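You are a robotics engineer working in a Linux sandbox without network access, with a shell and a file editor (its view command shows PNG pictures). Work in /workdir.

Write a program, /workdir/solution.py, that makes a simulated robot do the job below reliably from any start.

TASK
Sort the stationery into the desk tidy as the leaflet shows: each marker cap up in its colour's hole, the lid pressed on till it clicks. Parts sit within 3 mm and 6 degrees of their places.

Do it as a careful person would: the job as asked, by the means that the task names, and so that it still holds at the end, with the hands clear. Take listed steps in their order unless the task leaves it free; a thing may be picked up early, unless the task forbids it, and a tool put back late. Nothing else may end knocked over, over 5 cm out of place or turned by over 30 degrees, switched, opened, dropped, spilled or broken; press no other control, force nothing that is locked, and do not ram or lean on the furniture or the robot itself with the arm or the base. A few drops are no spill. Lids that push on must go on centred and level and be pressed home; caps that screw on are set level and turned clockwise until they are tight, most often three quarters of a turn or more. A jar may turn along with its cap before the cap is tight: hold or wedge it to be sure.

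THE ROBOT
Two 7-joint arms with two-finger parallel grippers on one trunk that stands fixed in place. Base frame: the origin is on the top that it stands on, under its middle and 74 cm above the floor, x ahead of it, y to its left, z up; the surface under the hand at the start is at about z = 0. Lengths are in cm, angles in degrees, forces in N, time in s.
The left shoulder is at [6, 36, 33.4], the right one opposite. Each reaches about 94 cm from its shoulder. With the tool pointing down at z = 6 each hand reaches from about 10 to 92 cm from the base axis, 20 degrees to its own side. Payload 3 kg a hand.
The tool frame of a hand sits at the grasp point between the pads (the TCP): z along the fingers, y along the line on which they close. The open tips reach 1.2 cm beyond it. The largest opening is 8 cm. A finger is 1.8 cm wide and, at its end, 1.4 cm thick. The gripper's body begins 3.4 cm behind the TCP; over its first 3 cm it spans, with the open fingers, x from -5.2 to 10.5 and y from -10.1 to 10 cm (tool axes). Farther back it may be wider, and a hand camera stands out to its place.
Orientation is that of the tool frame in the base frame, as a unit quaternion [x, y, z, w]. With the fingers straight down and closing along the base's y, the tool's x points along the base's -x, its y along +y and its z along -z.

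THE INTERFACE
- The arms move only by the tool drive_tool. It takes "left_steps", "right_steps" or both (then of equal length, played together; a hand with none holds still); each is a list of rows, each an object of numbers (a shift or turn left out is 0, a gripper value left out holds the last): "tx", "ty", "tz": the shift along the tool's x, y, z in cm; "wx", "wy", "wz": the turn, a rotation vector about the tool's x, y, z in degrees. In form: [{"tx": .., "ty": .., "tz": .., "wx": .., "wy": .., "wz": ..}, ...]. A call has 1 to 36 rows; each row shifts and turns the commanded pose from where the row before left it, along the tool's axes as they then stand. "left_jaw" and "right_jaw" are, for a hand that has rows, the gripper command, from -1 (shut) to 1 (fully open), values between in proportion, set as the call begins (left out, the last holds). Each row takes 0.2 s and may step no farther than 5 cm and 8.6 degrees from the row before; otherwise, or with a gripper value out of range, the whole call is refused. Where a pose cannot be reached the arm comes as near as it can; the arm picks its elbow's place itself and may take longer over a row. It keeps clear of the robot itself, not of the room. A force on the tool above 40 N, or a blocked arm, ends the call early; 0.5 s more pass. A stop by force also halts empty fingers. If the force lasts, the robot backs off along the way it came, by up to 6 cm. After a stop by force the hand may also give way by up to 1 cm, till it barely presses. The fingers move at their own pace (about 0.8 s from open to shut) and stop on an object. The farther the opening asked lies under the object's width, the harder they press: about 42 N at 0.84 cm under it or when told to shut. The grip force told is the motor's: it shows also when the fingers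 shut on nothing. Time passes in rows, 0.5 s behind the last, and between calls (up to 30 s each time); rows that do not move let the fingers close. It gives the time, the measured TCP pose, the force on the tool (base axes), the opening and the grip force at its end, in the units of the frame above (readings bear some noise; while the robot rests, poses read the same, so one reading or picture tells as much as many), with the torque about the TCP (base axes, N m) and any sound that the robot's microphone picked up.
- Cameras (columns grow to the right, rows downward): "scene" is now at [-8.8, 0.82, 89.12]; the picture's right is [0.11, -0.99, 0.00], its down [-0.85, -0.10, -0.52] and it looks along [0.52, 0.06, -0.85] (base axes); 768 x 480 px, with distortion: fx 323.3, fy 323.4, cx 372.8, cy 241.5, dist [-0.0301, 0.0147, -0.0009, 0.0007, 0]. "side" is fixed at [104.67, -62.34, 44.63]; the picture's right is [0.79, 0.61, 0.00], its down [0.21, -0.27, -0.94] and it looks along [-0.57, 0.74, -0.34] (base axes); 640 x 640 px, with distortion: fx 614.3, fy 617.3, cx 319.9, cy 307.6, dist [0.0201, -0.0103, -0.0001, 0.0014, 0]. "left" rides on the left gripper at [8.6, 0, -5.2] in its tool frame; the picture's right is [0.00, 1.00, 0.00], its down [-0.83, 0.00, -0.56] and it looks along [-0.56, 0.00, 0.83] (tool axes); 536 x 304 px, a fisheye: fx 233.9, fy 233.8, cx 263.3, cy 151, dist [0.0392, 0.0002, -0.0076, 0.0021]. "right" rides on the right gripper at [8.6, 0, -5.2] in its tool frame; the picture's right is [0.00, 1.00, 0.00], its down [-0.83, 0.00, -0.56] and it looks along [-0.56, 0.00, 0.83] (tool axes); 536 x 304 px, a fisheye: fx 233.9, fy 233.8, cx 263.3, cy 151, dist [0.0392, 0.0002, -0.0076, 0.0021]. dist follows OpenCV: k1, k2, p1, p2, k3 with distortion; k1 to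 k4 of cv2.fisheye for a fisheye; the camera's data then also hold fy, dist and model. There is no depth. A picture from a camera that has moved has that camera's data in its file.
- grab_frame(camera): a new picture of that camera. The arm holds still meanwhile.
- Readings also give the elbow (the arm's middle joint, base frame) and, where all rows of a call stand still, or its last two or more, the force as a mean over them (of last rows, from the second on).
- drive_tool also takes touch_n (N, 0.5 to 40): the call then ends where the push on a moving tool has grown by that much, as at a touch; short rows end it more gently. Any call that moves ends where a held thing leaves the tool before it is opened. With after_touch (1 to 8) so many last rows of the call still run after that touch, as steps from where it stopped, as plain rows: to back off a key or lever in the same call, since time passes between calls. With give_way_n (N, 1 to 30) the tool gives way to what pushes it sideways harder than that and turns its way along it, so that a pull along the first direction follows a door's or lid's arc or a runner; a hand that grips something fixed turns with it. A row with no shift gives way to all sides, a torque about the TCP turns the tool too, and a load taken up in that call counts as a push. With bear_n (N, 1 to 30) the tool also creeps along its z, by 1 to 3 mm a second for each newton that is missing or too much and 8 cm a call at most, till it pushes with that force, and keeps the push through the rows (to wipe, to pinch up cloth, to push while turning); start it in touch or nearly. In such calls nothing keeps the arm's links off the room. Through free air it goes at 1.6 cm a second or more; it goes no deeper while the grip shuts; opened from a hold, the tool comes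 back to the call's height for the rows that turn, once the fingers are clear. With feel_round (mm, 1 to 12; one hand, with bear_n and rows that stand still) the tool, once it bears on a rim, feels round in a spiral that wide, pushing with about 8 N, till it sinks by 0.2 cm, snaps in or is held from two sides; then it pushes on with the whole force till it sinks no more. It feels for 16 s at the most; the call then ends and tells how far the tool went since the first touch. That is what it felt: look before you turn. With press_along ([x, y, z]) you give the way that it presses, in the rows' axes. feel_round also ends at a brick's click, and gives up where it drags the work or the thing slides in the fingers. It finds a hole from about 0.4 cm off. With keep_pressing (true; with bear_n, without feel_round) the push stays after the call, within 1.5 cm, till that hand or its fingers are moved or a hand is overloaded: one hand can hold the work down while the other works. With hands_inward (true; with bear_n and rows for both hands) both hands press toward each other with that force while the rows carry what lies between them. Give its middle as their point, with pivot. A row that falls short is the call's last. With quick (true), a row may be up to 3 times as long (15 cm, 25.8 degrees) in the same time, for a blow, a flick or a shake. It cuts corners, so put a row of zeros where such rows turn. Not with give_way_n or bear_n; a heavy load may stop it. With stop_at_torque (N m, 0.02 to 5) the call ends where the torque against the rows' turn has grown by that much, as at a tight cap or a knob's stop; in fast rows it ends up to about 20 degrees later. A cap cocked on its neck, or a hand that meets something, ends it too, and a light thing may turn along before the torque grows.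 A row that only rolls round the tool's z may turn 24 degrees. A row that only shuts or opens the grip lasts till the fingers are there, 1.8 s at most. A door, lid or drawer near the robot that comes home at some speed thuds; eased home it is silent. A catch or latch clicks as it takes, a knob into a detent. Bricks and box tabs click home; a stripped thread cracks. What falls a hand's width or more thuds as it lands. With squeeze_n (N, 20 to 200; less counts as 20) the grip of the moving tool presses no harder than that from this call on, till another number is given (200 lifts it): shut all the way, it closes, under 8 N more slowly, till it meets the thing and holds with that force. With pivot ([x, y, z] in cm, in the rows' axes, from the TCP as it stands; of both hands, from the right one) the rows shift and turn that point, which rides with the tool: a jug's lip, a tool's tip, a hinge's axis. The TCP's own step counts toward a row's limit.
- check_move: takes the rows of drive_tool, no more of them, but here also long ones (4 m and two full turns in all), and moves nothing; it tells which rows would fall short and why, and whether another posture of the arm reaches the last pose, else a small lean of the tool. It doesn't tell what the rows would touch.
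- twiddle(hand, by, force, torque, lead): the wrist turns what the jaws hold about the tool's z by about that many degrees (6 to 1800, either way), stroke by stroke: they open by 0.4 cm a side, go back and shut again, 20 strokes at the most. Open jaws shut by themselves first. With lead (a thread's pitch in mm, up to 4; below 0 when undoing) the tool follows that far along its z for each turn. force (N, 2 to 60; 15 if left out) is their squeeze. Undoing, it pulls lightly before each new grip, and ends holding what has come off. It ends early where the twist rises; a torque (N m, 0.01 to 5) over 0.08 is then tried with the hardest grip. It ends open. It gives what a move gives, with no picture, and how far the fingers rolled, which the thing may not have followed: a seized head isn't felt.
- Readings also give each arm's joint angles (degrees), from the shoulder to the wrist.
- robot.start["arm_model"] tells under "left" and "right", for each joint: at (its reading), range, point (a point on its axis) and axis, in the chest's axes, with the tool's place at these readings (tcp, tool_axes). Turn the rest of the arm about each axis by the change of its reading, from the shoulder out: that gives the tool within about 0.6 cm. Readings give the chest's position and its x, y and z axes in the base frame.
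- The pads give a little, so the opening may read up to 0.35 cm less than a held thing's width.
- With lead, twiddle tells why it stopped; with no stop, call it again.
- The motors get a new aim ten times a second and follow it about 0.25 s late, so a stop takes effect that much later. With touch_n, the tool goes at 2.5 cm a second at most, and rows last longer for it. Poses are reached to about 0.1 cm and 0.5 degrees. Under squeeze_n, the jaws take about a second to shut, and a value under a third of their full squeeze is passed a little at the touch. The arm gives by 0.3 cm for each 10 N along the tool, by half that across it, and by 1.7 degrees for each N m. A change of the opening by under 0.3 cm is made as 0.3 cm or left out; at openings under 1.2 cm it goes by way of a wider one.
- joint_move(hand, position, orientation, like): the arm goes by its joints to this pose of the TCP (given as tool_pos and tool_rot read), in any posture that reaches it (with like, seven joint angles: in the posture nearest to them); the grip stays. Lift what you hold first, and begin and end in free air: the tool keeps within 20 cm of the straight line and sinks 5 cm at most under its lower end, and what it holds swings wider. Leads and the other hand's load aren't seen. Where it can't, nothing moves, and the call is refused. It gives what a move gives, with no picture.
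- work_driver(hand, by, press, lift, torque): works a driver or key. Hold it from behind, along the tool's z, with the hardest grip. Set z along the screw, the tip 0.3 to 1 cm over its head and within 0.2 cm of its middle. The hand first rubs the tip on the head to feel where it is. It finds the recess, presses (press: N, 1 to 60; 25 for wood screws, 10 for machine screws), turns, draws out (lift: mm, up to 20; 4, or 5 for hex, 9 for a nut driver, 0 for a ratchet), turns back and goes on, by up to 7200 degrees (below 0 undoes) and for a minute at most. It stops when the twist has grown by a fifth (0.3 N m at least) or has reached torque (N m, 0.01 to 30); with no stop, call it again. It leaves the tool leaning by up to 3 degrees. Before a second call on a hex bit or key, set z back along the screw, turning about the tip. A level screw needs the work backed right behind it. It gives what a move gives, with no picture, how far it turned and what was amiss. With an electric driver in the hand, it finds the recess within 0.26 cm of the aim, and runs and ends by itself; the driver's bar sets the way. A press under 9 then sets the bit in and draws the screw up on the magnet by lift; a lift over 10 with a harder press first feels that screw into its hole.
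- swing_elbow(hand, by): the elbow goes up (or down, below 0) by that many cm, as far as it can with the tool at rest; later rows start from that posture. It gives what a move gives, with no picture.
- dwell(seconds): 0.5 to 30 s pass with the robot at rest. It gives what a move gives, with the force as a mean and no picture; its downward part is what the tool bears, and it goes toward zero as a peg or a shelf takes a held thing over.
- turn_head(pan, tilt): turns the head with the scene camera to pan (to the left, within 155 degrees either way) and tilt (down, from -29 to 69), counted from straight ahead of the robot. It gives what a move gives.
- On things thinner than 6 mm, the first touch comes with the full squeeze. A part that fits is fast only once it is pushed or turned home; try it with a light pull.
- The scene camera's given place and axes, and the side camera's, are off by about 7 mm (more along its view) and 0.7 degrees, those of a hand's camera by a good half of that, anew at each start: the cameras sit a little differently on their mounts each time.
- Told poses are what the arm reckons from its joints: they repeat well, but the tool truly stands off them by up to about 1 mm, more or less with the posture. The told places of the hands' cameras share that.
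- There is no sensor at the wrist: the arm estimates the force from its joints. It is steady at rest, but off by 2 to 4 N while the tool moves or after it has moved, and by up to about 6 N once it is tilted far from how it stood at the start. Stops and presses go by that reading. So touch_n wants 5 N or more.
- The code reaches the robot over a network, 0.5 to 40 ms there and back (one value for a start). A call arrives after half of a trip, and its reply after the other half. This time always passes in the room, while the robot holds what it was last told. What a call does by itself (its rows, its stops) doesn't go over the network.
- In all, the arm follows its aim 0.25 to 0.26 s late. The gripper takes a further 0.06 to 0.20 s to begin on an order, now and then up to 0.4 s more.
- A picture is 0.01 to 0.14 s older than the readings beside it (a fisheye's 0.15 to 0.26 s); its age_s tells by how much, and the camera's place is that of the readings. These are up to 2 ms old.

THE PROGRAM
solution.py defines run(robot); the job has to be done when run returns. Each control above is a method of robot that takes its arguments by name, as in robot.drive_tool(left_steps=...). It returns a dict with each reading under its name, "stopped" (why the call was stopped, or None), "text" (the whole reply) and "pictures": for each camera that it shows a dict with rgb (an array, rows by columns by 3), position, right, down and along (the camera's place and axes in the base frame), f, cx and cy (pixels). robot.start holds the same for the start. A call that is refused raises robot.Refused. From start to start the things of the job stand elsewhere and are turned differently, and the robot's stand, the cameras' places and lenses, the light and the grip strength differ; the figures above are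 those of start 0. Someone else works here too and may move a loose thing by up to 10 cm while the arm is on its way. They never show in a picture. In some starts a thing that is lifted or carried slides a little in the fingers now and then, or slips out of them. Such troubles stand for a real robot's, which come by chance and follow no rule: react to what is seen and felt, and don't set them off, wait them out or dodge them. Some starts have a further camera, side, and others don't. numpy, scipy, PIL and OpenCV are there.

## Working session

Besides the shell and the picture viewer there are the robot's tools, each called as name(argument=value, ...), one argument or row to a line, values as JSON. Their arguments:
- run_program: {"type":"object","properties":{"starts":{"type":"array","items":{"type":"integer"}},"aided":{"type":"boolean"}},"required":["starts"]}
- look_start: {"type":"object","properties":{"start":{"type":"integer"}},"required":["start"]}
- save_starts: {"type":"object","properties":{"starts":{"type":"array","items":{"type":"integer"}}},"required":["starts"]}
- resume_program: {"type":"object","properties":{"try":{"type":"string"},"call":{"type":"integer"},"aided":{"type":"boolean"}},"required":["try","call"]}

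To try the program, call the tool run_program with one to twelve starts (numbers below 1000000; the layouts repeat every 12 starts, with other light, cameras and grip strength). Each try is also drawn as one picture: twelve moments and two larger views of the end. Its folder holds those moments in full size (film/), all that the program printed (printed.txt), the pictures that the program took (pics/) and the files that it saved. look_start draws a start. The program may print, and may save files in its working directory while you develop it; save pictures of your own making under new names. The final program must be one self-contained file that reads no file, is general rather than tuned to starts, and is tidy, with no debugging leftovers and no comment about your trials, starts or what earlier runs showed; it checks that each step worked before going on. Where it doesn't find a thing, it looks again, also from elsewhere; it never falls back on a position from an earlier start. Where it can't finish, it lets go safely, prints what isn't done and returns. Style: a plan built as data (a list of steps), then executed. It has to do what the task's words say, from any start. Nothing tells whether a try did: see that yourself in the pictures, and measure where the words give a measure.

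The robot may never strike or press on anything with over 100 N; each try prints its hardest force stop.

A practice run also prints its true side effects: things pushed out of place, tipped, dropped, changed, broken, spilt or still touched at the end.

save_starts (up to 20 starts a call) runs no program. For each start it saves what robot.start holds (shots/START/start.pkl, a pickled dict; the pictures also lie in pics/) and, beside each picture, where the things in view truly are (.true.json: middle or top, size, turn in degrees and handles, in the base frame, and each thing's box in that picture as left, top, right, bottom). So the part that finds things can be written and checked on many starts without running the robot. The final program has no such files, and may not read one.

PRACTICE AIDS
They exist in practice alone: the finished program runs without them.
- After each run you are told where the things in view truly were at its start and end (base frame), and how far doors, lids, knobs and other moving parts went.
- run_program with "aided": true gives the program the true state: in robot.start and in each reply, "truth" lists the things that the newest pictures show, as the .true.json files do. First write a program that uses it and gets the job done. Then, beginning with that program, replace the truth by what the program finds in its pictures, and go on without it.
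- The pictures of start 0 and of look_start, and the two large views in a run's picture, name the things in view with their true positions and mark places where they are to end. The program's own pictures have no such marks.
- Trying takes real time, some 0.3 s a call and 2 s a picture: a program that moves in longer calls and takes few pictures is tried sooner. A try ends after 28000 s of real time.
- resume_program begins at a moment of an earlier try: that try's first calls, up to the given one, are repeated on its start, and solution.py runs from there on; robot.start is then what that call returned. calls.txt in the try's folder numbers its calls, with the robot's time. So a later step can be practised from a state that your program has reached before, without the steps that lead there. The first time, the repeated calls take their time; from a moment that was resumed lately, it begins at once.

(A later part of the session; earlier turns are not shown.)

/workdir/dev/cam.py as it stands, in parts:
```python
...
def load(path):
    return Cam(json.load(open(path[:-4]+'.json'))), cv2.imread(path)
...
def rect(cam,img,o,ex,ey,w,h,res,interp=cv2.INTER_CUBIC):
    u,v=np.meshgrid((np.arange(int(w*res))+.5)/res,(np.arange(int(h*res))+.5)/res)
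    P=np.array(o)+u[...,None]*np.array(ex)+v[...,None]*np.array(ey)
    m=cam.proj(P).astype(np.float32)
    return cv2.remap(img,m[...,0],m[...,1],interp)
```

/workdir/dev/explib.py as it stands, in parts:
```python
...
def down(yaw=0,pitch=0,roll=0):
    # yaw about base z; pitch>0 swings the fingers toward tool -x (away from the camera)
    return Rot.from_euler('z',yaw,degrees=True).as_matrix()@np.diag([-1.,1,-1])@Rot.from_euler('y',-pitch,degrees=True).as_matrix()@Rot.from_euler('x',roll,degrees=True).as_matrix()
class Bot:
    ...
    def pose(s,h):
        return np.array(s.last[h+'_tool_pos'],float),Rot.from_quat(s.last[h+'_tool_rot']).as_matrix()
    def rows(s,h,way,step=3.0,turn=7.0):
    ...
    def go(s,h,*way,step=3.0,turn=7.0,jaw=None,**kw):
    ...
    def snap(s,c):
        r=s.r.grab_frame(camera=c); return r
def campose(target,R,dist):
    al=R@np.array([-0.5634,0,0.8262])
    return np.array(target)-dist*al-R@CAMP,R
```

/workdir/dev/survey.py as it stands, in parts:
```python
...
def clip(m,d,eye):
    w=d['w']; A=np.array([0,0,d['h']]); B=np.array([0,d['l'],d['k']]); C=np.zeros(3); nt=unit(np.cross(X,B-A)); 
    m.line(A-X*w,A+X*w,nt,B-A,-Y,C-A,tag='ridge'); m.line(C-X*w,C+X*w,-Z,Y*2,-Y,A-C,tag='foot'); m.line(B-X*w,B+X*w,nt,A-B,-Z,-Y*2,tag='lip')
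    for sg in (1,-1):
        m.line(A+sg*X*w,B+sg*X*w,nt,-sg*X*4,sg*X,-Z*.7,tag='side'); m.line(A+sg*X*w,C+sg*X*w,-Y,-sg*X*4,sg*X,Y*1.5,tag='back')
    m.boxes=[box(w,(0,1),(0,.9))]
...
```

View /tmp/a.png

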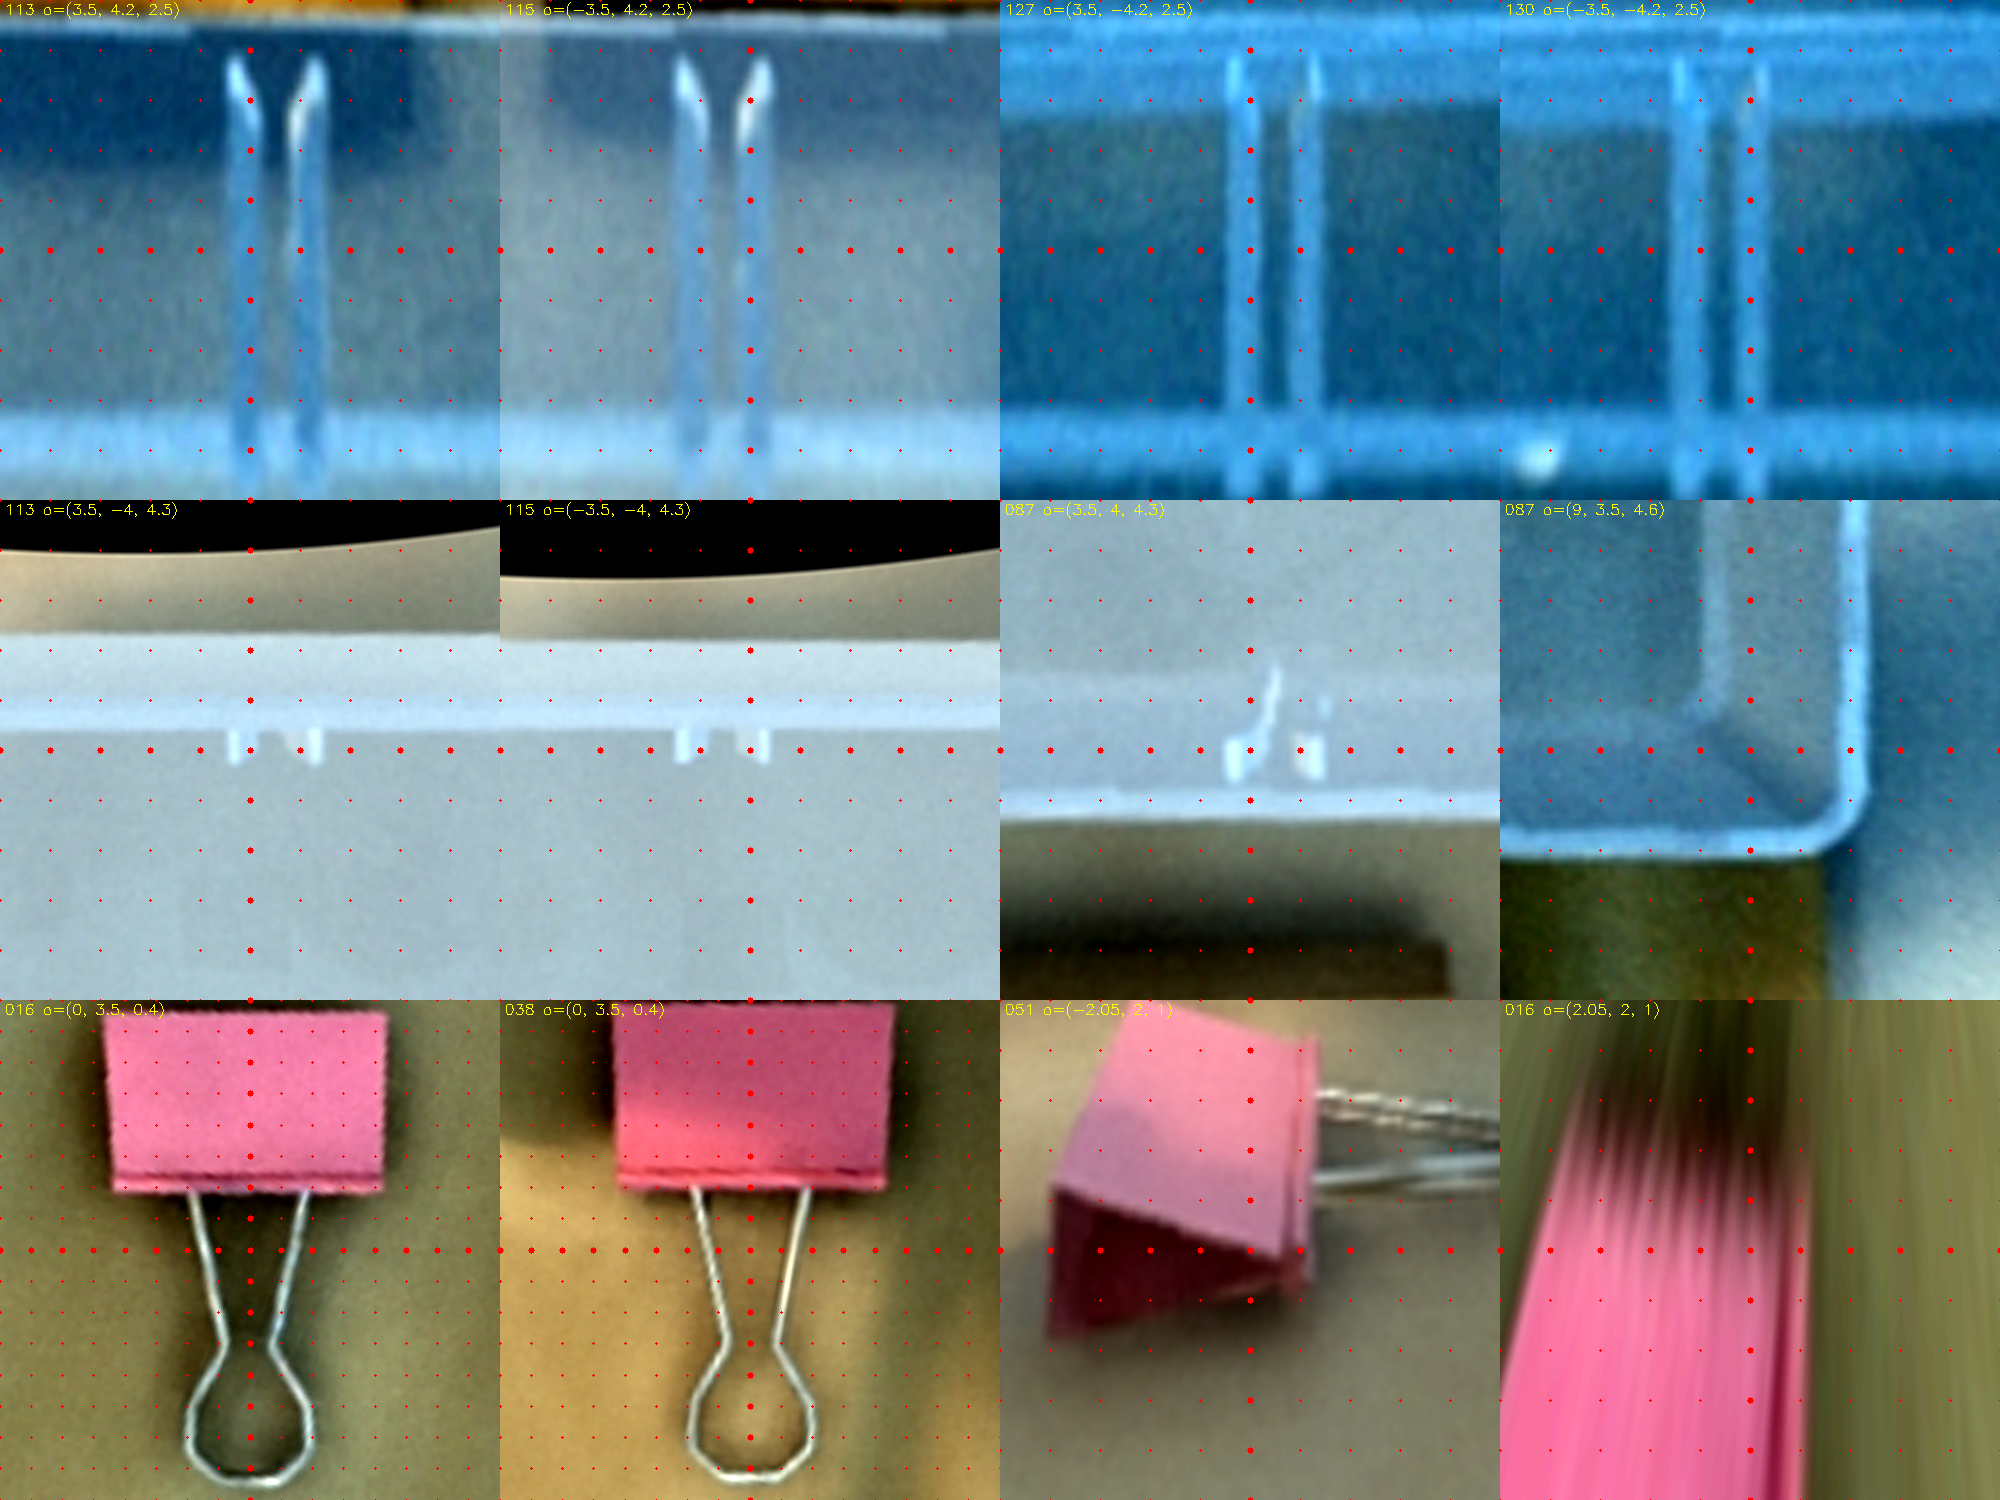

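View /tmp/b.png

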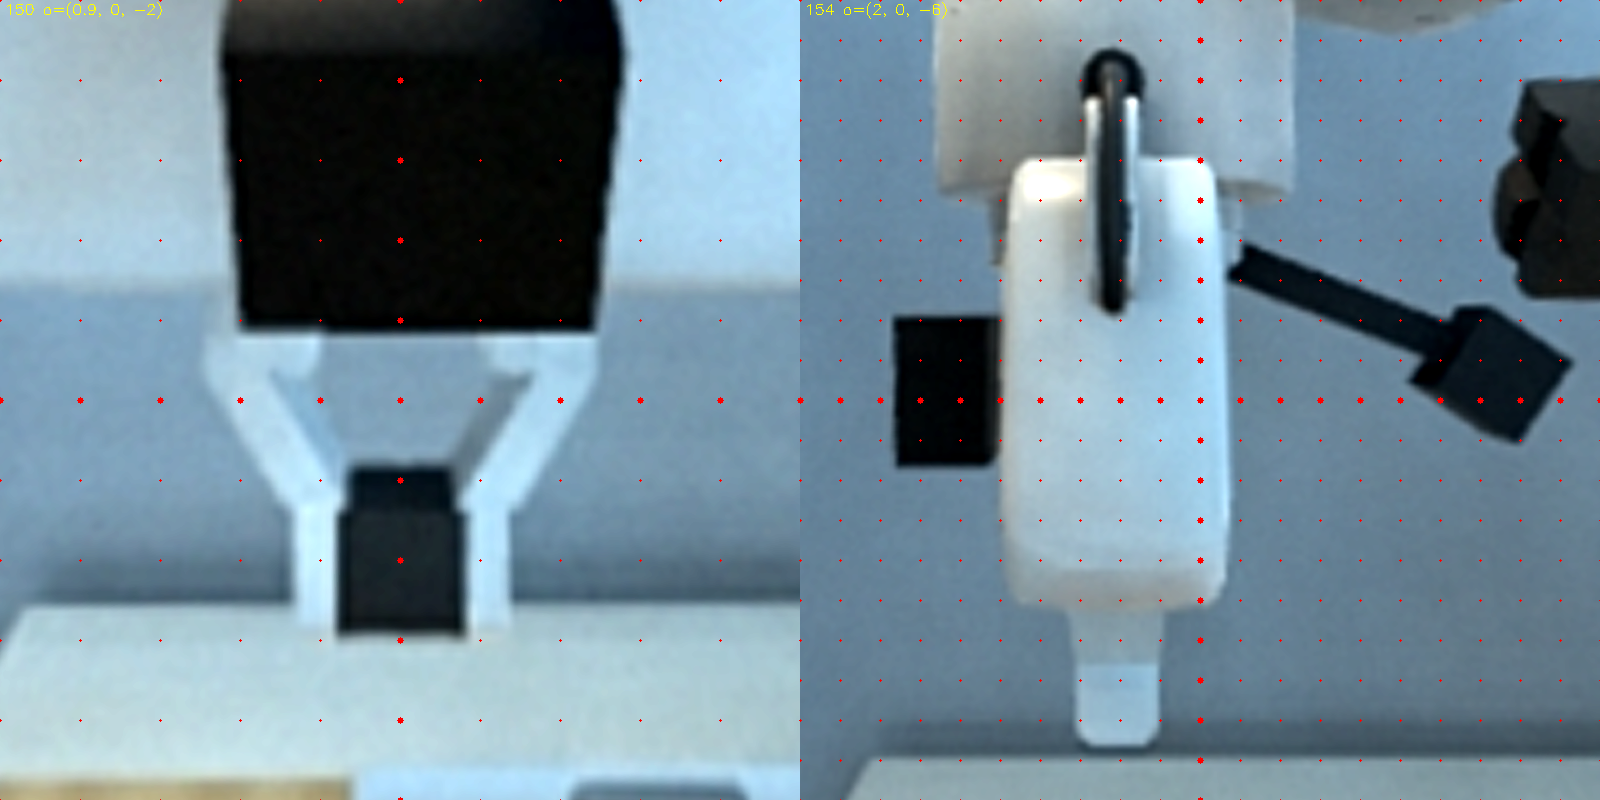

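```bash
cd /workdir; cat > dev/e3.py <<'EOF'
def run(robot):
    b=Bot(robot); log=[]
    def show(tag,r,snap=False):
        b.last=r; p,R=b.pose('right'); w=np.degrees(Rot.from_matrix(down(0).T@R).as_rotvec())
        print(tag,p,w.round(2),r['right_wrist_force'],r['time'],r['stopped'])
        if snap:
            c=robot.grab_frame(camera='right')['pictures']['right']; C=np.array([c['right'],c['down'],c['along']]).T
            print('   cam in tool',(R.T@(c['position']-p)).round(3),(R.T@C).T.round(4).tolist())
    b.go('right',([50,-10,20],down(0)))
    Z=dict(tx=0)
    for i in range(5): show('still',robot.drive_tool(right_steps=[Z]*2),i<3)
    show('dwell',robot.dwell(seconds=1))
    for i in range(6): show('x-0.05',robot.drive_tool(right_steps=[dict(tx=-0.05)]))
    for i in range(6): show('y+0.1',robot.drive_tool(right_steps=[dict(ty=0.1),Z]))
    for i in range(6): show('wz.3',robot.drive_tool(right_steps=[dict(wz=0.3),Z]))
    for i in range(6): show('z 1',robot.drive_tool(right_steps=[dict(tz=0.25)]*4+[Z]))
    for i in range(6): show('z -1',robot.drive_tool(right_steps=[dict(tz=-1),Z]))
    for i in range(4): show('z 1 touch',robot.drive_tool(right_steps=[dict(tz=0.25)]*4+[Z],touch_n=6))
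    for i in range(8): show('y +-10',robot.drive_tool(right_steps=[dict(ty=2.5*(-1)**i)]*4+[Z,Z]),i<2)
    for i in range(6):
        p,R=b.pose('right'); show('correct',robot.drive_tool(right_steps=b.rows('right',[([50,-10,20],down(0))])+[Z]))
    print(robot.check_move(right_steps=[dict(tx=-50)]))
    print(robot.check_move(right_steps=[dict(tx=-5)]))
    r=robot.joint_move(hand='right',position=[50,-5,30],orientation=list(Rot.from_matrix(down(170)).as_quat()),like=[30,0,0,123,0,57,-140]); print(r['text']); b.last=r
    b.go('left',([55,45,32],down(0)))
    n=np.array([0.863,0.08,0.5]); ey=np.array([-0.093,0.996,0]); up=np.cross(n,ey); c=np.array([22.2,7,13.3])
    R=down(184,45)
    rng=np.random.default_rng(0)
    for v,u in [(-0.7,5.2),(-0.7,15),(-9.4,-14.5),(-0.7,-5)]:
        for k in range(6 if u!=-5 else 2):
            t=c+ey*(u+rng.uniform(-1,1))+up*(v+rng.uniform(-1,1))
            b.go('right',campose(t,R,14.5))
            b.snap('right')
    b.go('right',([50,-5,30],down(175)))
EOF
cat dev/explib.py dev/e3.py > solution.py; python3 - <<'EOF'
exec(open('/workdir/dev/explib.py').read())
n=np.array([0.863,0.08,0.5]); ey=np.array([-0.093,0.996,0]); up=np.cross(n,ey); c=np.array([22.2,7,13.3])
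R=down(184,45)
for v,u in [(-0.7,5.2),(-10.4,-14.5)]:
    p,_=campose(c+ey*u+up*v,R,14.5)
    for q in [(0,0,1.2),(-.9,0,1.2),(-5.2,0,-4.3),(-3,10,-3.5),(-3,-10,-3.5),(10.9,0,-6.9),(9.6,0,-5)]:
        w=p+R@q; print(w.round(1),round((w-c)@n,1))
EOF
```

```text
[25.7 12.5 16.9] 5.3
[25.1 12.4 17.6] 5.0
[25.9 12.5 24.5] 9.2
[27.6  2.6 22.4] 8.8
[26.2 22.5 22.4] 9.2
[39.1 13.4 15. ] 15.9
[36.8 13.2 14.5] 13.8
[32.4 -6.7  8.5] 5.3
[31.7 -6.7  9.2] 5.1
[32.6 -6.7 16.1] 9.3
[ 34.3 -16.6  14. ] 8.9
[32.9  3.4 14. ] 9.2
[45.8 -5.8  6.6] 15.9
[43.5 -5.9  6.1] 13.8
```

```bash
cd /workdir; sed -i 's/(-9.4,-14.5)/(-8.0,-13.0)/; s/campose(t,R,14.5)/campose(t,R,13)/; s/b.go(.right.,campose(t,R,13))/b.go("right",*([campose(t+up*5,R,15)] if k==0 else []),campose(t,R,13))/' dev/e3.py; cat dev/explib.py dev/e3.py > solution.py; tail -8 solution.py
```

```text
    R=down(184,45)
    rng=np.random.default_rng(0)
    for v,u in [(-0.7,5.2),(-0.7,15),(-8.0,-13.0),(-0.7,-5)]:
        for k in range(6 if u!=-5 else 2):
            t=c+ey*(u+rng.uniform(-1,1))+up*(v+rng.uniform(-1,1))
            b.go("right",*([campose(t+up*5,R,15)] if k==0 else []),campose(t,R,13))
            b.snap('right')
    b.go('right',([50,-5,30],down(175)))
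```

run_program(
  starts=[3],
  aided=true,
)

```text
start 3: the program ran to its end; ended at 106 s after 105 calls; force stops 0; side effects: none; picture: runs/005_start3/film.png
truly, at the start (base frame, cm): bamboo base middle [46.5, 11.8, 1.8], turned 90.0 degrees; mesh pot middle [34.9, -19.2, 5.4], turned 107.0 degrees; marker grid middle [54.5, -13.7, 3.1], turned 170.0 degrees; red flipchart marker middle [62.8, -6.9, 1.7], turned 96.0 degrees; black flipchart marker middle [62.7, -0.7, 1.7], turned -94.0 degrees; green flipchart marker middle [62.6, 5.1, 1.7], turned 83.0 degrees; blue flipchart marker middle [62.6, 10.8, 1.7], turned 94.0 degrees; frosted case middle [46.0, 36.8, 3.2], turned -178.0 degrees; divider middle [48.0, -26.7, 3.4], turned 90.0 degrees; memo block middle [63.5, 18.8, 1.8], turned 81.0 degrees; divider middle [48.0, -22.7, 3.4], turned 90.0 degrees; memo block middle [64.5, 28.3, 1.8], turned 104.0 degrees; big pink clip middle [65.0, -16.2, 1.4], turned 160.0 degrees; big green clip middle [64.5, 39.8, 1.4], turned 25.0 degrees; frosted lid middle [46.0, 50.0, 2.3], turned 180.0 degrees; stationery board middle [52.5, 12.8, 0.5], turned 90.0 degrees
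truly, at the end (base frame, cm): bamboo base middle [46.5, 11.8, 1.8], turned 90.0 degrees; mesh pot middle [34.9, -19.2, 5.4], turned 107.0 degrees; marker grid middle [54.5, -13.7, 3.1], turned 170.0 degrees; red flipchart marker middle [62.8, -6.9, 1.7], turned 96.0 degrees; black flipchart marker middle [62.7, -0.7, 1.7], turned -94.0 degrees; green flipchart marker middle [62.6, 5.1, 1.7], turned 83.0 degrees; blue flipchart marker middle [62.6, 10.8, 1.7], turned 94.0 degrees; frosted case middle [46.0, 36.8, 3.2], turned -178.0 degrees; divider middle [48.0, -26.7, 3.4], turned 90.0 degrees; memo block middle [63.5, 18.8, 1.8], turned 81.0 degrees; divider middle [48.0, -22.7, 3.4], turned 90.0 degrees; memo block middle [64.5, 28.3, 1.8], turned 104.0 degrees; big pink clip middle [65.0, -16.2, 1.4], turned 160.0 degrees; big green clip middle [64.5, 39.8, 1.4], turned 25.0 degrees; frosted lid middle [46.0, 50.0, 2.3], turned 180.0 degrees; slotted block middle [48.0, -24.7, 1.7], turned 90.0 degrees
.9, 31.1, 114.6, 22.9, 71.7, -138.5] [-0.7, -1.1, -2.7] t 77.3
go right [24.6  13.01 18.23] err [-0.06  0.   -0.07] 0.12 [28.0, 26.4, 32.1, 113.2, 23.6, 72.6, -136.4] [-1.4, -0.5, -1.8] t 78.5
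go right [24.82 12.61 17.91] err [0.04 0.03 0.01] 0.57 [27.6, 26.5, 31.9, 113.5, 23.9, 72.8, -136.7] [-0.8, -1.1, -2.6] t 79.7
go right [24.63 12.47 18.27] err [-0.05 -0.03 -0.07] 0.23 [27.5, 25.6, 32.2, 114.2, 23.8, 72.7, -137.0] [-1.4, -0.9, -2.3] t 80.8
go right [25.51 13.1  16.65] err [ 0.07 -0.05  0.08] 0.12 [28.1, 28.8, 31.4, 111.9, 22.3, 72.0, -136.9] [-1.4, -0.3, -1.2] t 82.0
go right [24.56 22.94 16.7 ] err [0.1  0.16 0.16] 0.57 [37.2, 41.6, 30.6, 92.2, 19.7, 74.7, -127.9] [1.4, 0.4, 3.1] t 84.2
go right [24.44 22.67 16.95] err [-0.06 -0.09 -0.16] 0.46 [37.3, 41.1, 30.5, 93.0, 19.3, 75.1, -127.7] [0.2, 0.3, -0.6] t 85.4
go right [24.05 22.9  17.58] err [-0.03 -0.   -0.  ] 0.57 [37.5, 40.6, 30.8, 92.6, 19.4, 75.7, -127.0] [0.4, -0.6, -1.4] t 86.5
go right [24.28 21.79 17.38] err [-0.07 -0.03 -0.04] 0.39 [35.9, 39.0, 31.2, 95.8, 20.3, 74.2, -128.7] [-0.3, 0.2, -1.8] t 87.7
go right [24.62 21.28 16.86] err [-0.01  0.01 -0.  ] 0.59 [35.6, 39.4, 30.9, 95.8, 20.0, 74.7, -128.8] [-1.4, -0.1, -1.9] t 88.9
go right [23.98 22.51 17.77] err [ 0.07  0.02 -0.02] 0.43 [36.7, 39.7, 31.3, 93.9, 19.6, 75.0, -127.7] [-1.8, -1.0, -2.7] t 90.1
go right [30.5  -5.12 10.98] err [-0.08  0.   -0.  ] 0.06 [15.7, 20.1, 24.8, 132.5, 19.1, 67.6, -155.5] [0.1, -0.9, -0.8] t 93.5
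go right [29.83 -4.42 12.02] err [-0.03 -0.04  0.  ] 0.06 [16.0, 18.6, 25.7, 132.7, 20.1, 68.4, -154.8] [-1.2, -1.1, -1.3] t 94.7
go right [30.22 -5.01 11.44] err [ 0.03  0.02 -0.  ] 0.06 [15.6, 19.4, 25.2, 132.7, 19.4, 68.0, -155.3] [-1.9, -0.4, -1.4] t 95.8
go right [30.48 -4.98 10.99] err [-0.01 -0.02  0.02] 0.06 [15.6, 20.2, 25.0, 132.3, 19.0, 67.6, -155.4] [-1.7, -0.7, -1.5] t 97.0
go right [30.25 -6.11 11.57] err [ 0.03  0.04 -0.03] 0.06 [14.8, 18.3, 24.9, 134.0, 19.2, 68.1, -156.3] [-0.5, -0.1, -3.0] t 98.2
go right [30.59 -5.3  10.85] err [-0.1  -0.04 -0.01] 0.18 [15.3, 20.3, 24.9, 132.5, 18.8, 67.6, -155.6] [-0.4, 0.8, -1.6] t 99.4
go right [25.64  2.2  18.19] err [-0.01  0.04  0.03] 0.18 [19.1, 13.5, 31.6, 129.3, 25.9, 73.7, -147.2] [0.3, -0.5, -1.9] t 101.9
go right [26.08  3.14 17.27] err [ 0.05 -0.    0.01] 0.22 [19.8, 16.2, 31.4, 127.6, 24.8, 72.3, -146.4] [-2.2, 0.3, -2.2] t 103.1
go right [50 -5 30] err [0.   0.08 0.  ] 0.33 [12.6, 0.6, 22.6, 122.7, -0.3, 57.0, -139.6] [-0.7, -1.4, -1.6] t 106.1
```

```bash
cd /workdir; cat runs/004_start3/printed.txt | cut -c1-260 | head -120
```

```text
cat: runs/004_start3/printed.txt: No such file or directory
```

```bash
cd /workdir; grep -v '^go' runs/005_start3/printed.txt | cut -c1-400 | head -90
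```

```text
still [ 49.96 -10.02  20.01] [ 0.    0.   -0.11] [-0.3, -0.9, 0.3] 3.5 None
   cam in tool [ 8.63e+00  7.00e-03 -5.23e+00] [[-0.0015, 1.0, 0.0011], [-0.8268, -0.0007, -0.5624], [-0.5624, -0.0018, 0.8268]]
still [ 49.96 -10.02  20.01] [ 0.    0.   -0.11] [-0.2, -0.9, 0.4] 4.5 None
   cam in tool [ 8.63e+00  7.00e-03 -5.23e+00] [[-0.0015, 1.0, 0.0011], [-0.8268, -0.0007, -0.5625], [-0.5625, -0.0017, 0.8268]]
still [ 49.96 -10.02  20.01] [ 0.    0.   -0.11] [-0.3, -0.7, 0.4] 5.5 None
   cam in tool [ 8.63e+00  7.00e-03 -5.23e+00] [[-0.0015, 1.0, 0.0011], [-0.8268, -0.0007, -0.5624], [-0.5624, -0.0017, 0.8268]]
still [ 49.96 -10.02  20.01] [ 0.    0.   -0.11] [-0.3, -0.9, 0.3] 6.5 None
still [ 49.96 -10.02  20.01] [ 0.    0.   -0.11] [-0.1, -0.9, 0.3] 7.4 None
dwell [ 49.96 -10.02  20.01] [ 0.    0.   -0.11] [-0.3, -1.0, 0.4] 8.9 None
x-0.05 [ 49.96 -10.02  20.01] [ 0.    0.   -0.11] [-0.2, -1.0, 0.5] 9.7 None
x-0.05 [50.06 -9.96 20.  ] [ 0.    0.   -0.11] [0.4, -1.1, 0.4] 10.4 None
x-0.05 [50.05 -9.96 20.01] [ 0.    0.   -0.11] [0.5, -1.2, 0.6] 11.2 None
x-0.05 [ 50.19 -10.06  20.  ] [ 0.    0.   -0.11] [0.4, -0.6, 1.1] 11.9 None
x-0.05 [ 50.18 -10.06  20.  ] [ 0.    0.   -0.11] [0.5, -0.7, 1.1] 12.7 None
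x-0.05 [ 50.28 -10.01  20.  ] [ 0.    0.   -0.11] [-0.8, -0.2, 0.8] 13.4 None
y+0.1 [50.24 -9.91 20.  ] [ 0.    0.   -0.11] [-1.0, 0.2, 0.6] 14.3 None
y+0.1 [50.21 -9.8  19.99] [ 0.    0.   -0.11] [-0.4, 0.4, 1.6] 15.3 None
y+0.1 [50.28 -9.67 19.99] [ 0.    0.   -0.11] [-0.7, -0.7, 0.7] 16.2 None
y+0.1 [50.26 -9.57 19.99] [ 0.    0.   -0.11] [0.3, -0.3, 0.2] 17.1 None
y+0.1 [50.21 -9.5  19.98] [ 0.    0.   -0.11] [-0.2, -0.2, 0.0] 18.1 None
y+0.1 [50.27 -9.42 19.96] [ 0.    0.   -0.11] [-0.1, 0.2, -1.0] 19.0 None
wz.3 [50.27 -9.42 19.96] [0.   0.   0.46] [-0.8, 0.0, -1.1] 20.0 None
wz.3 [50.27 -9.42 19.96] [0.   0.   0.34] [-0.9, -0.1, -1.1] 20.9 None
wz.3 [50.27 -9.42 19.96] [0.   0.   0.92] [0.0, 0.4, -1.1] 21.9 None
wz.3 [50.27 -9.42 19.96] [0.   0.   0.92] [-0.1, 0.4, -1.0] 22.8 None
wz.3 [50.27 -9.42 19.95] [0.   0.   1.38] [-0.7, 0.4, -0.2] 23.7 None
wz.3 [50.27 -9.42 19.95] [0.   0.   1.95] [-0.4, 1.2, -0.9] 24.7 None
z 1 [50.31 -9.42 18.98] [0.   0.   1.95] [0.9, -1.2, -0.8] 26.2 None
z 1 [50.28 -9.41 17.98] [0.   0.   1.95] [0.0, -1.3, 1.1] 27.7 None
z 1 [50.3  -9.41 16.98] [0.   0.   1.95] [0.5, -0.7, -0.5] 29.3 None
z 1 [50.28 -9.44 15.98] [0.   0.   1.95] [0.3, 0.3, -1.0] 30.8 None
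z 1 [50.28 -9.45 14.94] [0.   0.   1.95] [-0.6, -1.6, -0.2] 32.4 None
z 1 [50.27 -9.46 13.96] [0.   0.   1.95] [-0.3, -0.2, -0.5] 33.9 None
z -1 [50.28 -9.44 14.93] [0.   0.   1.95] [-0.4, -0.7, -0.4] 34.9 None
z -1 [50.29 -9.46 16.02] [0.   0.   1.95] [-1.5, -0.4, -0.9] 35.8 None
z -1 [50.27 -9.48 16.97] [0.   0.   1.95] [-0.5, 0.6, -1.8] 36.7 None
z -1 [50.26 -9.45 18.01] [0.   0.   1.95] [-1.0, -0.1, -1.0] 37.7 None
z -1 [50.26 -9.44 19.02] [0.   0.   1.95] [-0.1, -0.6, -0.5] 38.6 None
z -1 [50.29 -9.43 20.01] [0.   0.   1.95] [-1.4, 0.4, -1.3] 39.5 None
z 1 touch [50.29 -9.42 18.97] [0.   0.   1.95] [-0.6, 1.0, -1.0] 41.1 None
z 1 touch [50.27 -9.42 17.94] [0.   0.   1.95] [-0.5, -0.6, -0.2] 42.6 None
z 1 touch [50.28 -9.43 16.94] [0.   0.   1.95] [0.4, -0.6, -0.3] 44.2 None
z 1 touch [50.27 -9.41 15.99] [0.   0.   1.95] [0.7, -0.2, 0.0] 45.7 None
y +-10 [50.59  0.58 15.97] [0.   0.   1.95] [-0.2, -0.3, 0.2] 47.4 None
   cam in tool [ 8.644 -0.024 -5.21 ] [[-0.0, 1.0, 0.0011], [-0.8269, 0.0006, -0.5623], [-0.5624, -0.001, 0.8269]]
y +-10 [50.23 -9.42 15.98] [0.   0.   1.95] [-0.1, 0.5, -1.8] 49.2 None
   cam in tool [ 8.613 -0.073 -5.21 ] [[-0.0003, 1.0, 0.0008], [-0.8268, 0.0003, -0.5625], [-0.5625, -0.0009, 0.8268]]
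y +-10 [50.61  0.6  15.96] [0.   0.   1.95] [-1.6, -0.2, -0.1] 51.0 None
y +-10 [50.24 -9.4  15.99] [0.   0.   1.95] [1.0, 0.3, -0.6] 52.7 None
y +-10 [50.6   0.59 16.01] [0.   0.   1.95] [0.3, -0.9, -0.9] 54.5 None
y +-10 [50.28 -9.43 15.99] [0.   0.   1.95] [0.6, 0.0, -0.2] 56.2 None
y +-10 [50.5   0.59 15.99] [0.   0.   1.95] [-0.5, -1.5, -1.8] 58.0 None
y +-10 [50.22 -9.4  15.97] [0.   0.   1.95] [-0.4, -0.1, -1.1] 59.7 None
correct [ 50.01 -10.01  20.04] [0.   0.   0.11] [-0.1, 0.3, -0.5] 60.8 None
correct [50.01 -9.99 19.91] [ 0.    0.   -0.46] [0.3, -1.1, -0.9] 61.8 None
correct [ 50.01 -10.    20.02] [0.   0.   0.11] [0.3, -0.1, -0.8] 62.7 None
correct [ 50.01 -10.    20.01] [0.   0.   0.11] [0.4, -0.1, -0.8] 63.7 None
correct [ 50.01 -10.    20.01] [0.   0.   0.11] [0.5, 0.0, -0.8] 64.6 None
correct [ 50.01 -10.    20.01] [0.   0.   0.11] [0.3, 0.1, -0.8] 65.5 None
{'stopped': None, 'text': 'right hand would fall short: row 1 (row 1: the arm is stretched; short by 18.0 cm and 0.0 degrees; no clear posture reaches the last pose from here)', 'right hand would fall short': 'row 1 (row 1: the arm is stretched; short by 18.0 cm and 0.0 degrees; no clear posture reaches the last pose from here)', 'truth': [{'name': 'bamboo base', 'centre': [46.5, 11.8, 1.8], 'size
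{'stopped': None, 'text': 'every row is in reach', 'every row is in reach': '', 'truth': [{'name': 'bamboo base', 'centre': [46.5, 11.8, 1.8], 'size': [34.0, 12.0, 1.8], 'yaw': 90.0, 'tilt': 0, 'foot_top_z': [0.9, 2.7]}, {'name': 'mesh pot', 'centre': [34.9, -19.2, 5.4], 'size': [7.6, 7.6, 9.0], 'yaw': 107.0, 'tilt': 0, 'foot_top_z': [0.9, 9.9]}, {'name': 'marker grid', 'centre': [54.5, -13.7, 3.1
time: 70.2
left_tool_pos: [53.35, 27.18, 29.6]
left_tool_rot: [0.0, 1.0, 0.0, 0.0]
left_wrist_force: [-1.0, 1.7, 1.2]
left_wrist_torque: [-0.09, -0.02, 0.08]
left_opening: 7.99
left_gripper_force: 0.0
left_joint angles: [6.0, -8.8, 4.5, 134.3, 0.9, 54.5, 9.9]
left_elbow: [9.2, 35.02, 65.9]
right_tool_pos: [49.96, -5.01, 29.93]
right_tool_rot: [0.996, -0.089, 0.002, -0.001]
right_wrist_force: [-0.5, -1.0, -0.1]
right_wrist_torque: [0.03, -0.12, -0.09]
right_opening: 7.99
right_gripper_force: 0.0
right_joint angles: [16.2, 0.2, 19.0, 123.3, -0.1, 56.3, -134.5]
right_elbow: [12.89, -31.21, 65.01]
chest position: [0.01, 0.01, 33.41]
chest axes: [[1.0, 0.0, 0.0], [0.0, 1.0, 0.0], [0.0, 0.0, 1.0]]
head pan, tilt: [18.0, 58.3]
```

```bash
cd /workdir/dev; cat > leaf2.py <<'EOF'
from cam import *
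import glob
fs=sorted(glob.glob('../runs/005_start3/pics/*_right.png'))[-20:]
n=np.array([0.863,0.08,0.5]); ey=np.array([-0.093,0.996,0]); up=np.cross(n,ey); c=np.array([22.2,7,13.3])
outs=[]
for k,(v,u) in enumerate([(-0.7,5.2),(-0.7,15),(-9.4,-14.5)]):
    ims=[]
    for f in fs[6*k:6*k+6]:
        cm,im=load(f)
        ims.append(rect(cm,im,c+ey*(u-5.5)+up*(v+4.5),ey,-up,11,9,100,cv2.INTER_LANCZOS4).astype(np.float32))
    acc=[ims[0]]
    for im in ims[1:]:
        W=np.eye(3,dtype=np.float32)
        hp=lambda a:(lambda g:g/cv2.GaussianBlur(g,(0,0),40))(cv2.GaussianBlur(a.mean(2),(0,0),3))
        _,W=cv2.findTransformECC(hp(ims[0]),hp(im),W,cv2.MOTION_HOMOGRAPHY,(3,100,1e-6))
        acc.append(cv2.warpPerspective(im,W,im.shape[1::-1],flags=cv2.INTER_CUBIC+cv2.WARP_INVERSE_MAP,borderMode=cv2.BORDER_REPLICATE))
    m=np.mean(acc,0); m=m+1.5*(m-cv2.GaussianBlur(m,(0,0),5)); m*=215/np.percentile(m,90)
    m=np.clip(m,0,255).astype(np.uint8); cv2.imwrite(f'panel{7+k}.png',m); outs.append(m)
cv2.imwrite('/tmp/a.png',np.vstack([cv2.resize(o[150:850],None,fx=1.5,fy=1.5,interpolation=cv2.INTER_CUBIC) for o in outs[1:]]))
EOF
python3 leaf2.py
```

```text
(no output)
```

View /workdir/dev/panel8.png

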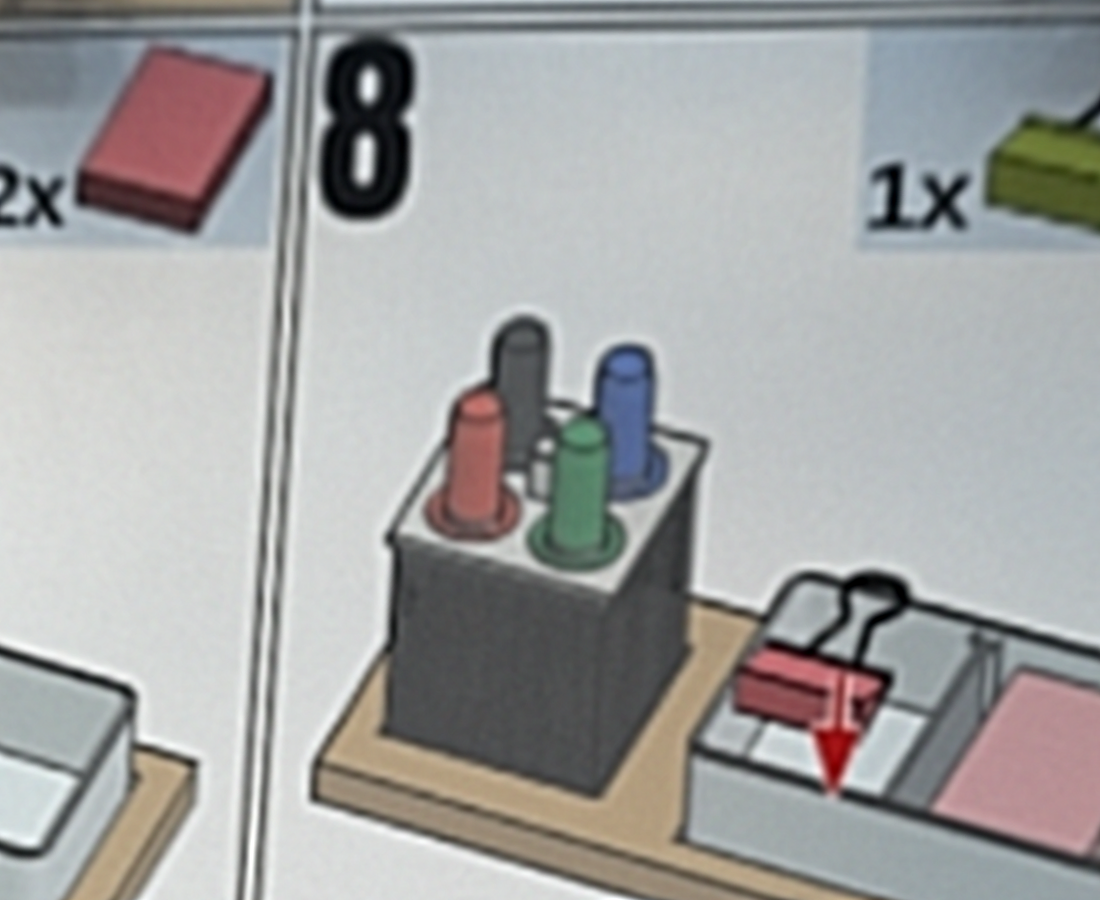

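View /workdir/dev/panel9.png

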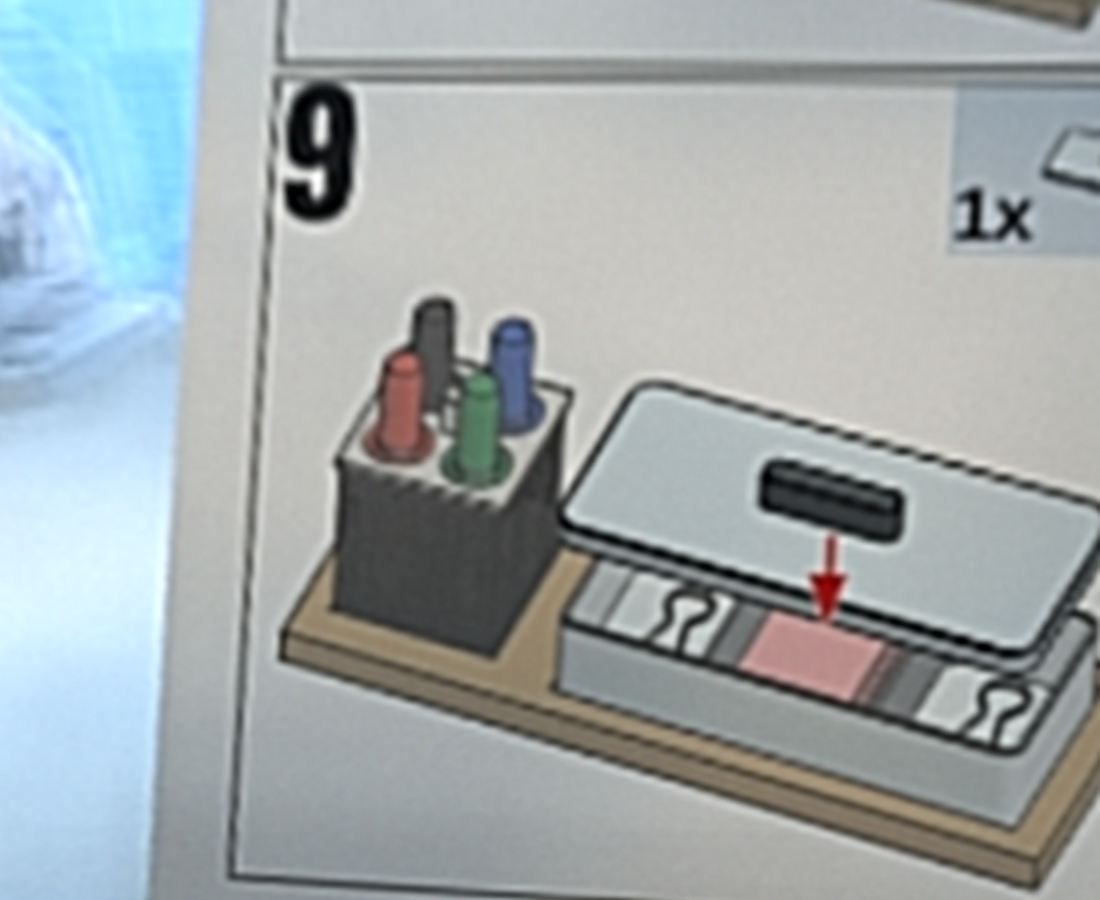

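```bash
cd /workdir/dev; sed -i 's/\[(-0.7,5.2),(-0.7,15),(-9.4,-14.5)\]/[(-0.7,7.7),(-0.7,17.5),(-9.9,-11.8)]/' leaf2.py; sed -i 's/o\[150:850\],None,fx=1.5,fy=1.5/o[250:900],None,fx=1.8,fy=1.8/; s/for o in outs\[1:\]/for o in outs[2:]/' leaf2.py; echo "cv2.imwrite('/tmp/b.png',cv2.resize(outs[1][280:900],None,fx=1.8,fy=1.8,interpolation=cv2.INTER_CUBIC))" >> leaf2.py; sed -i 's/11,9,100/11,10,100/; s/250:900/230:930/; s/280:900/280:1000/' leaf2.py; python3 leaf2.py
```

```text
(no output)
```

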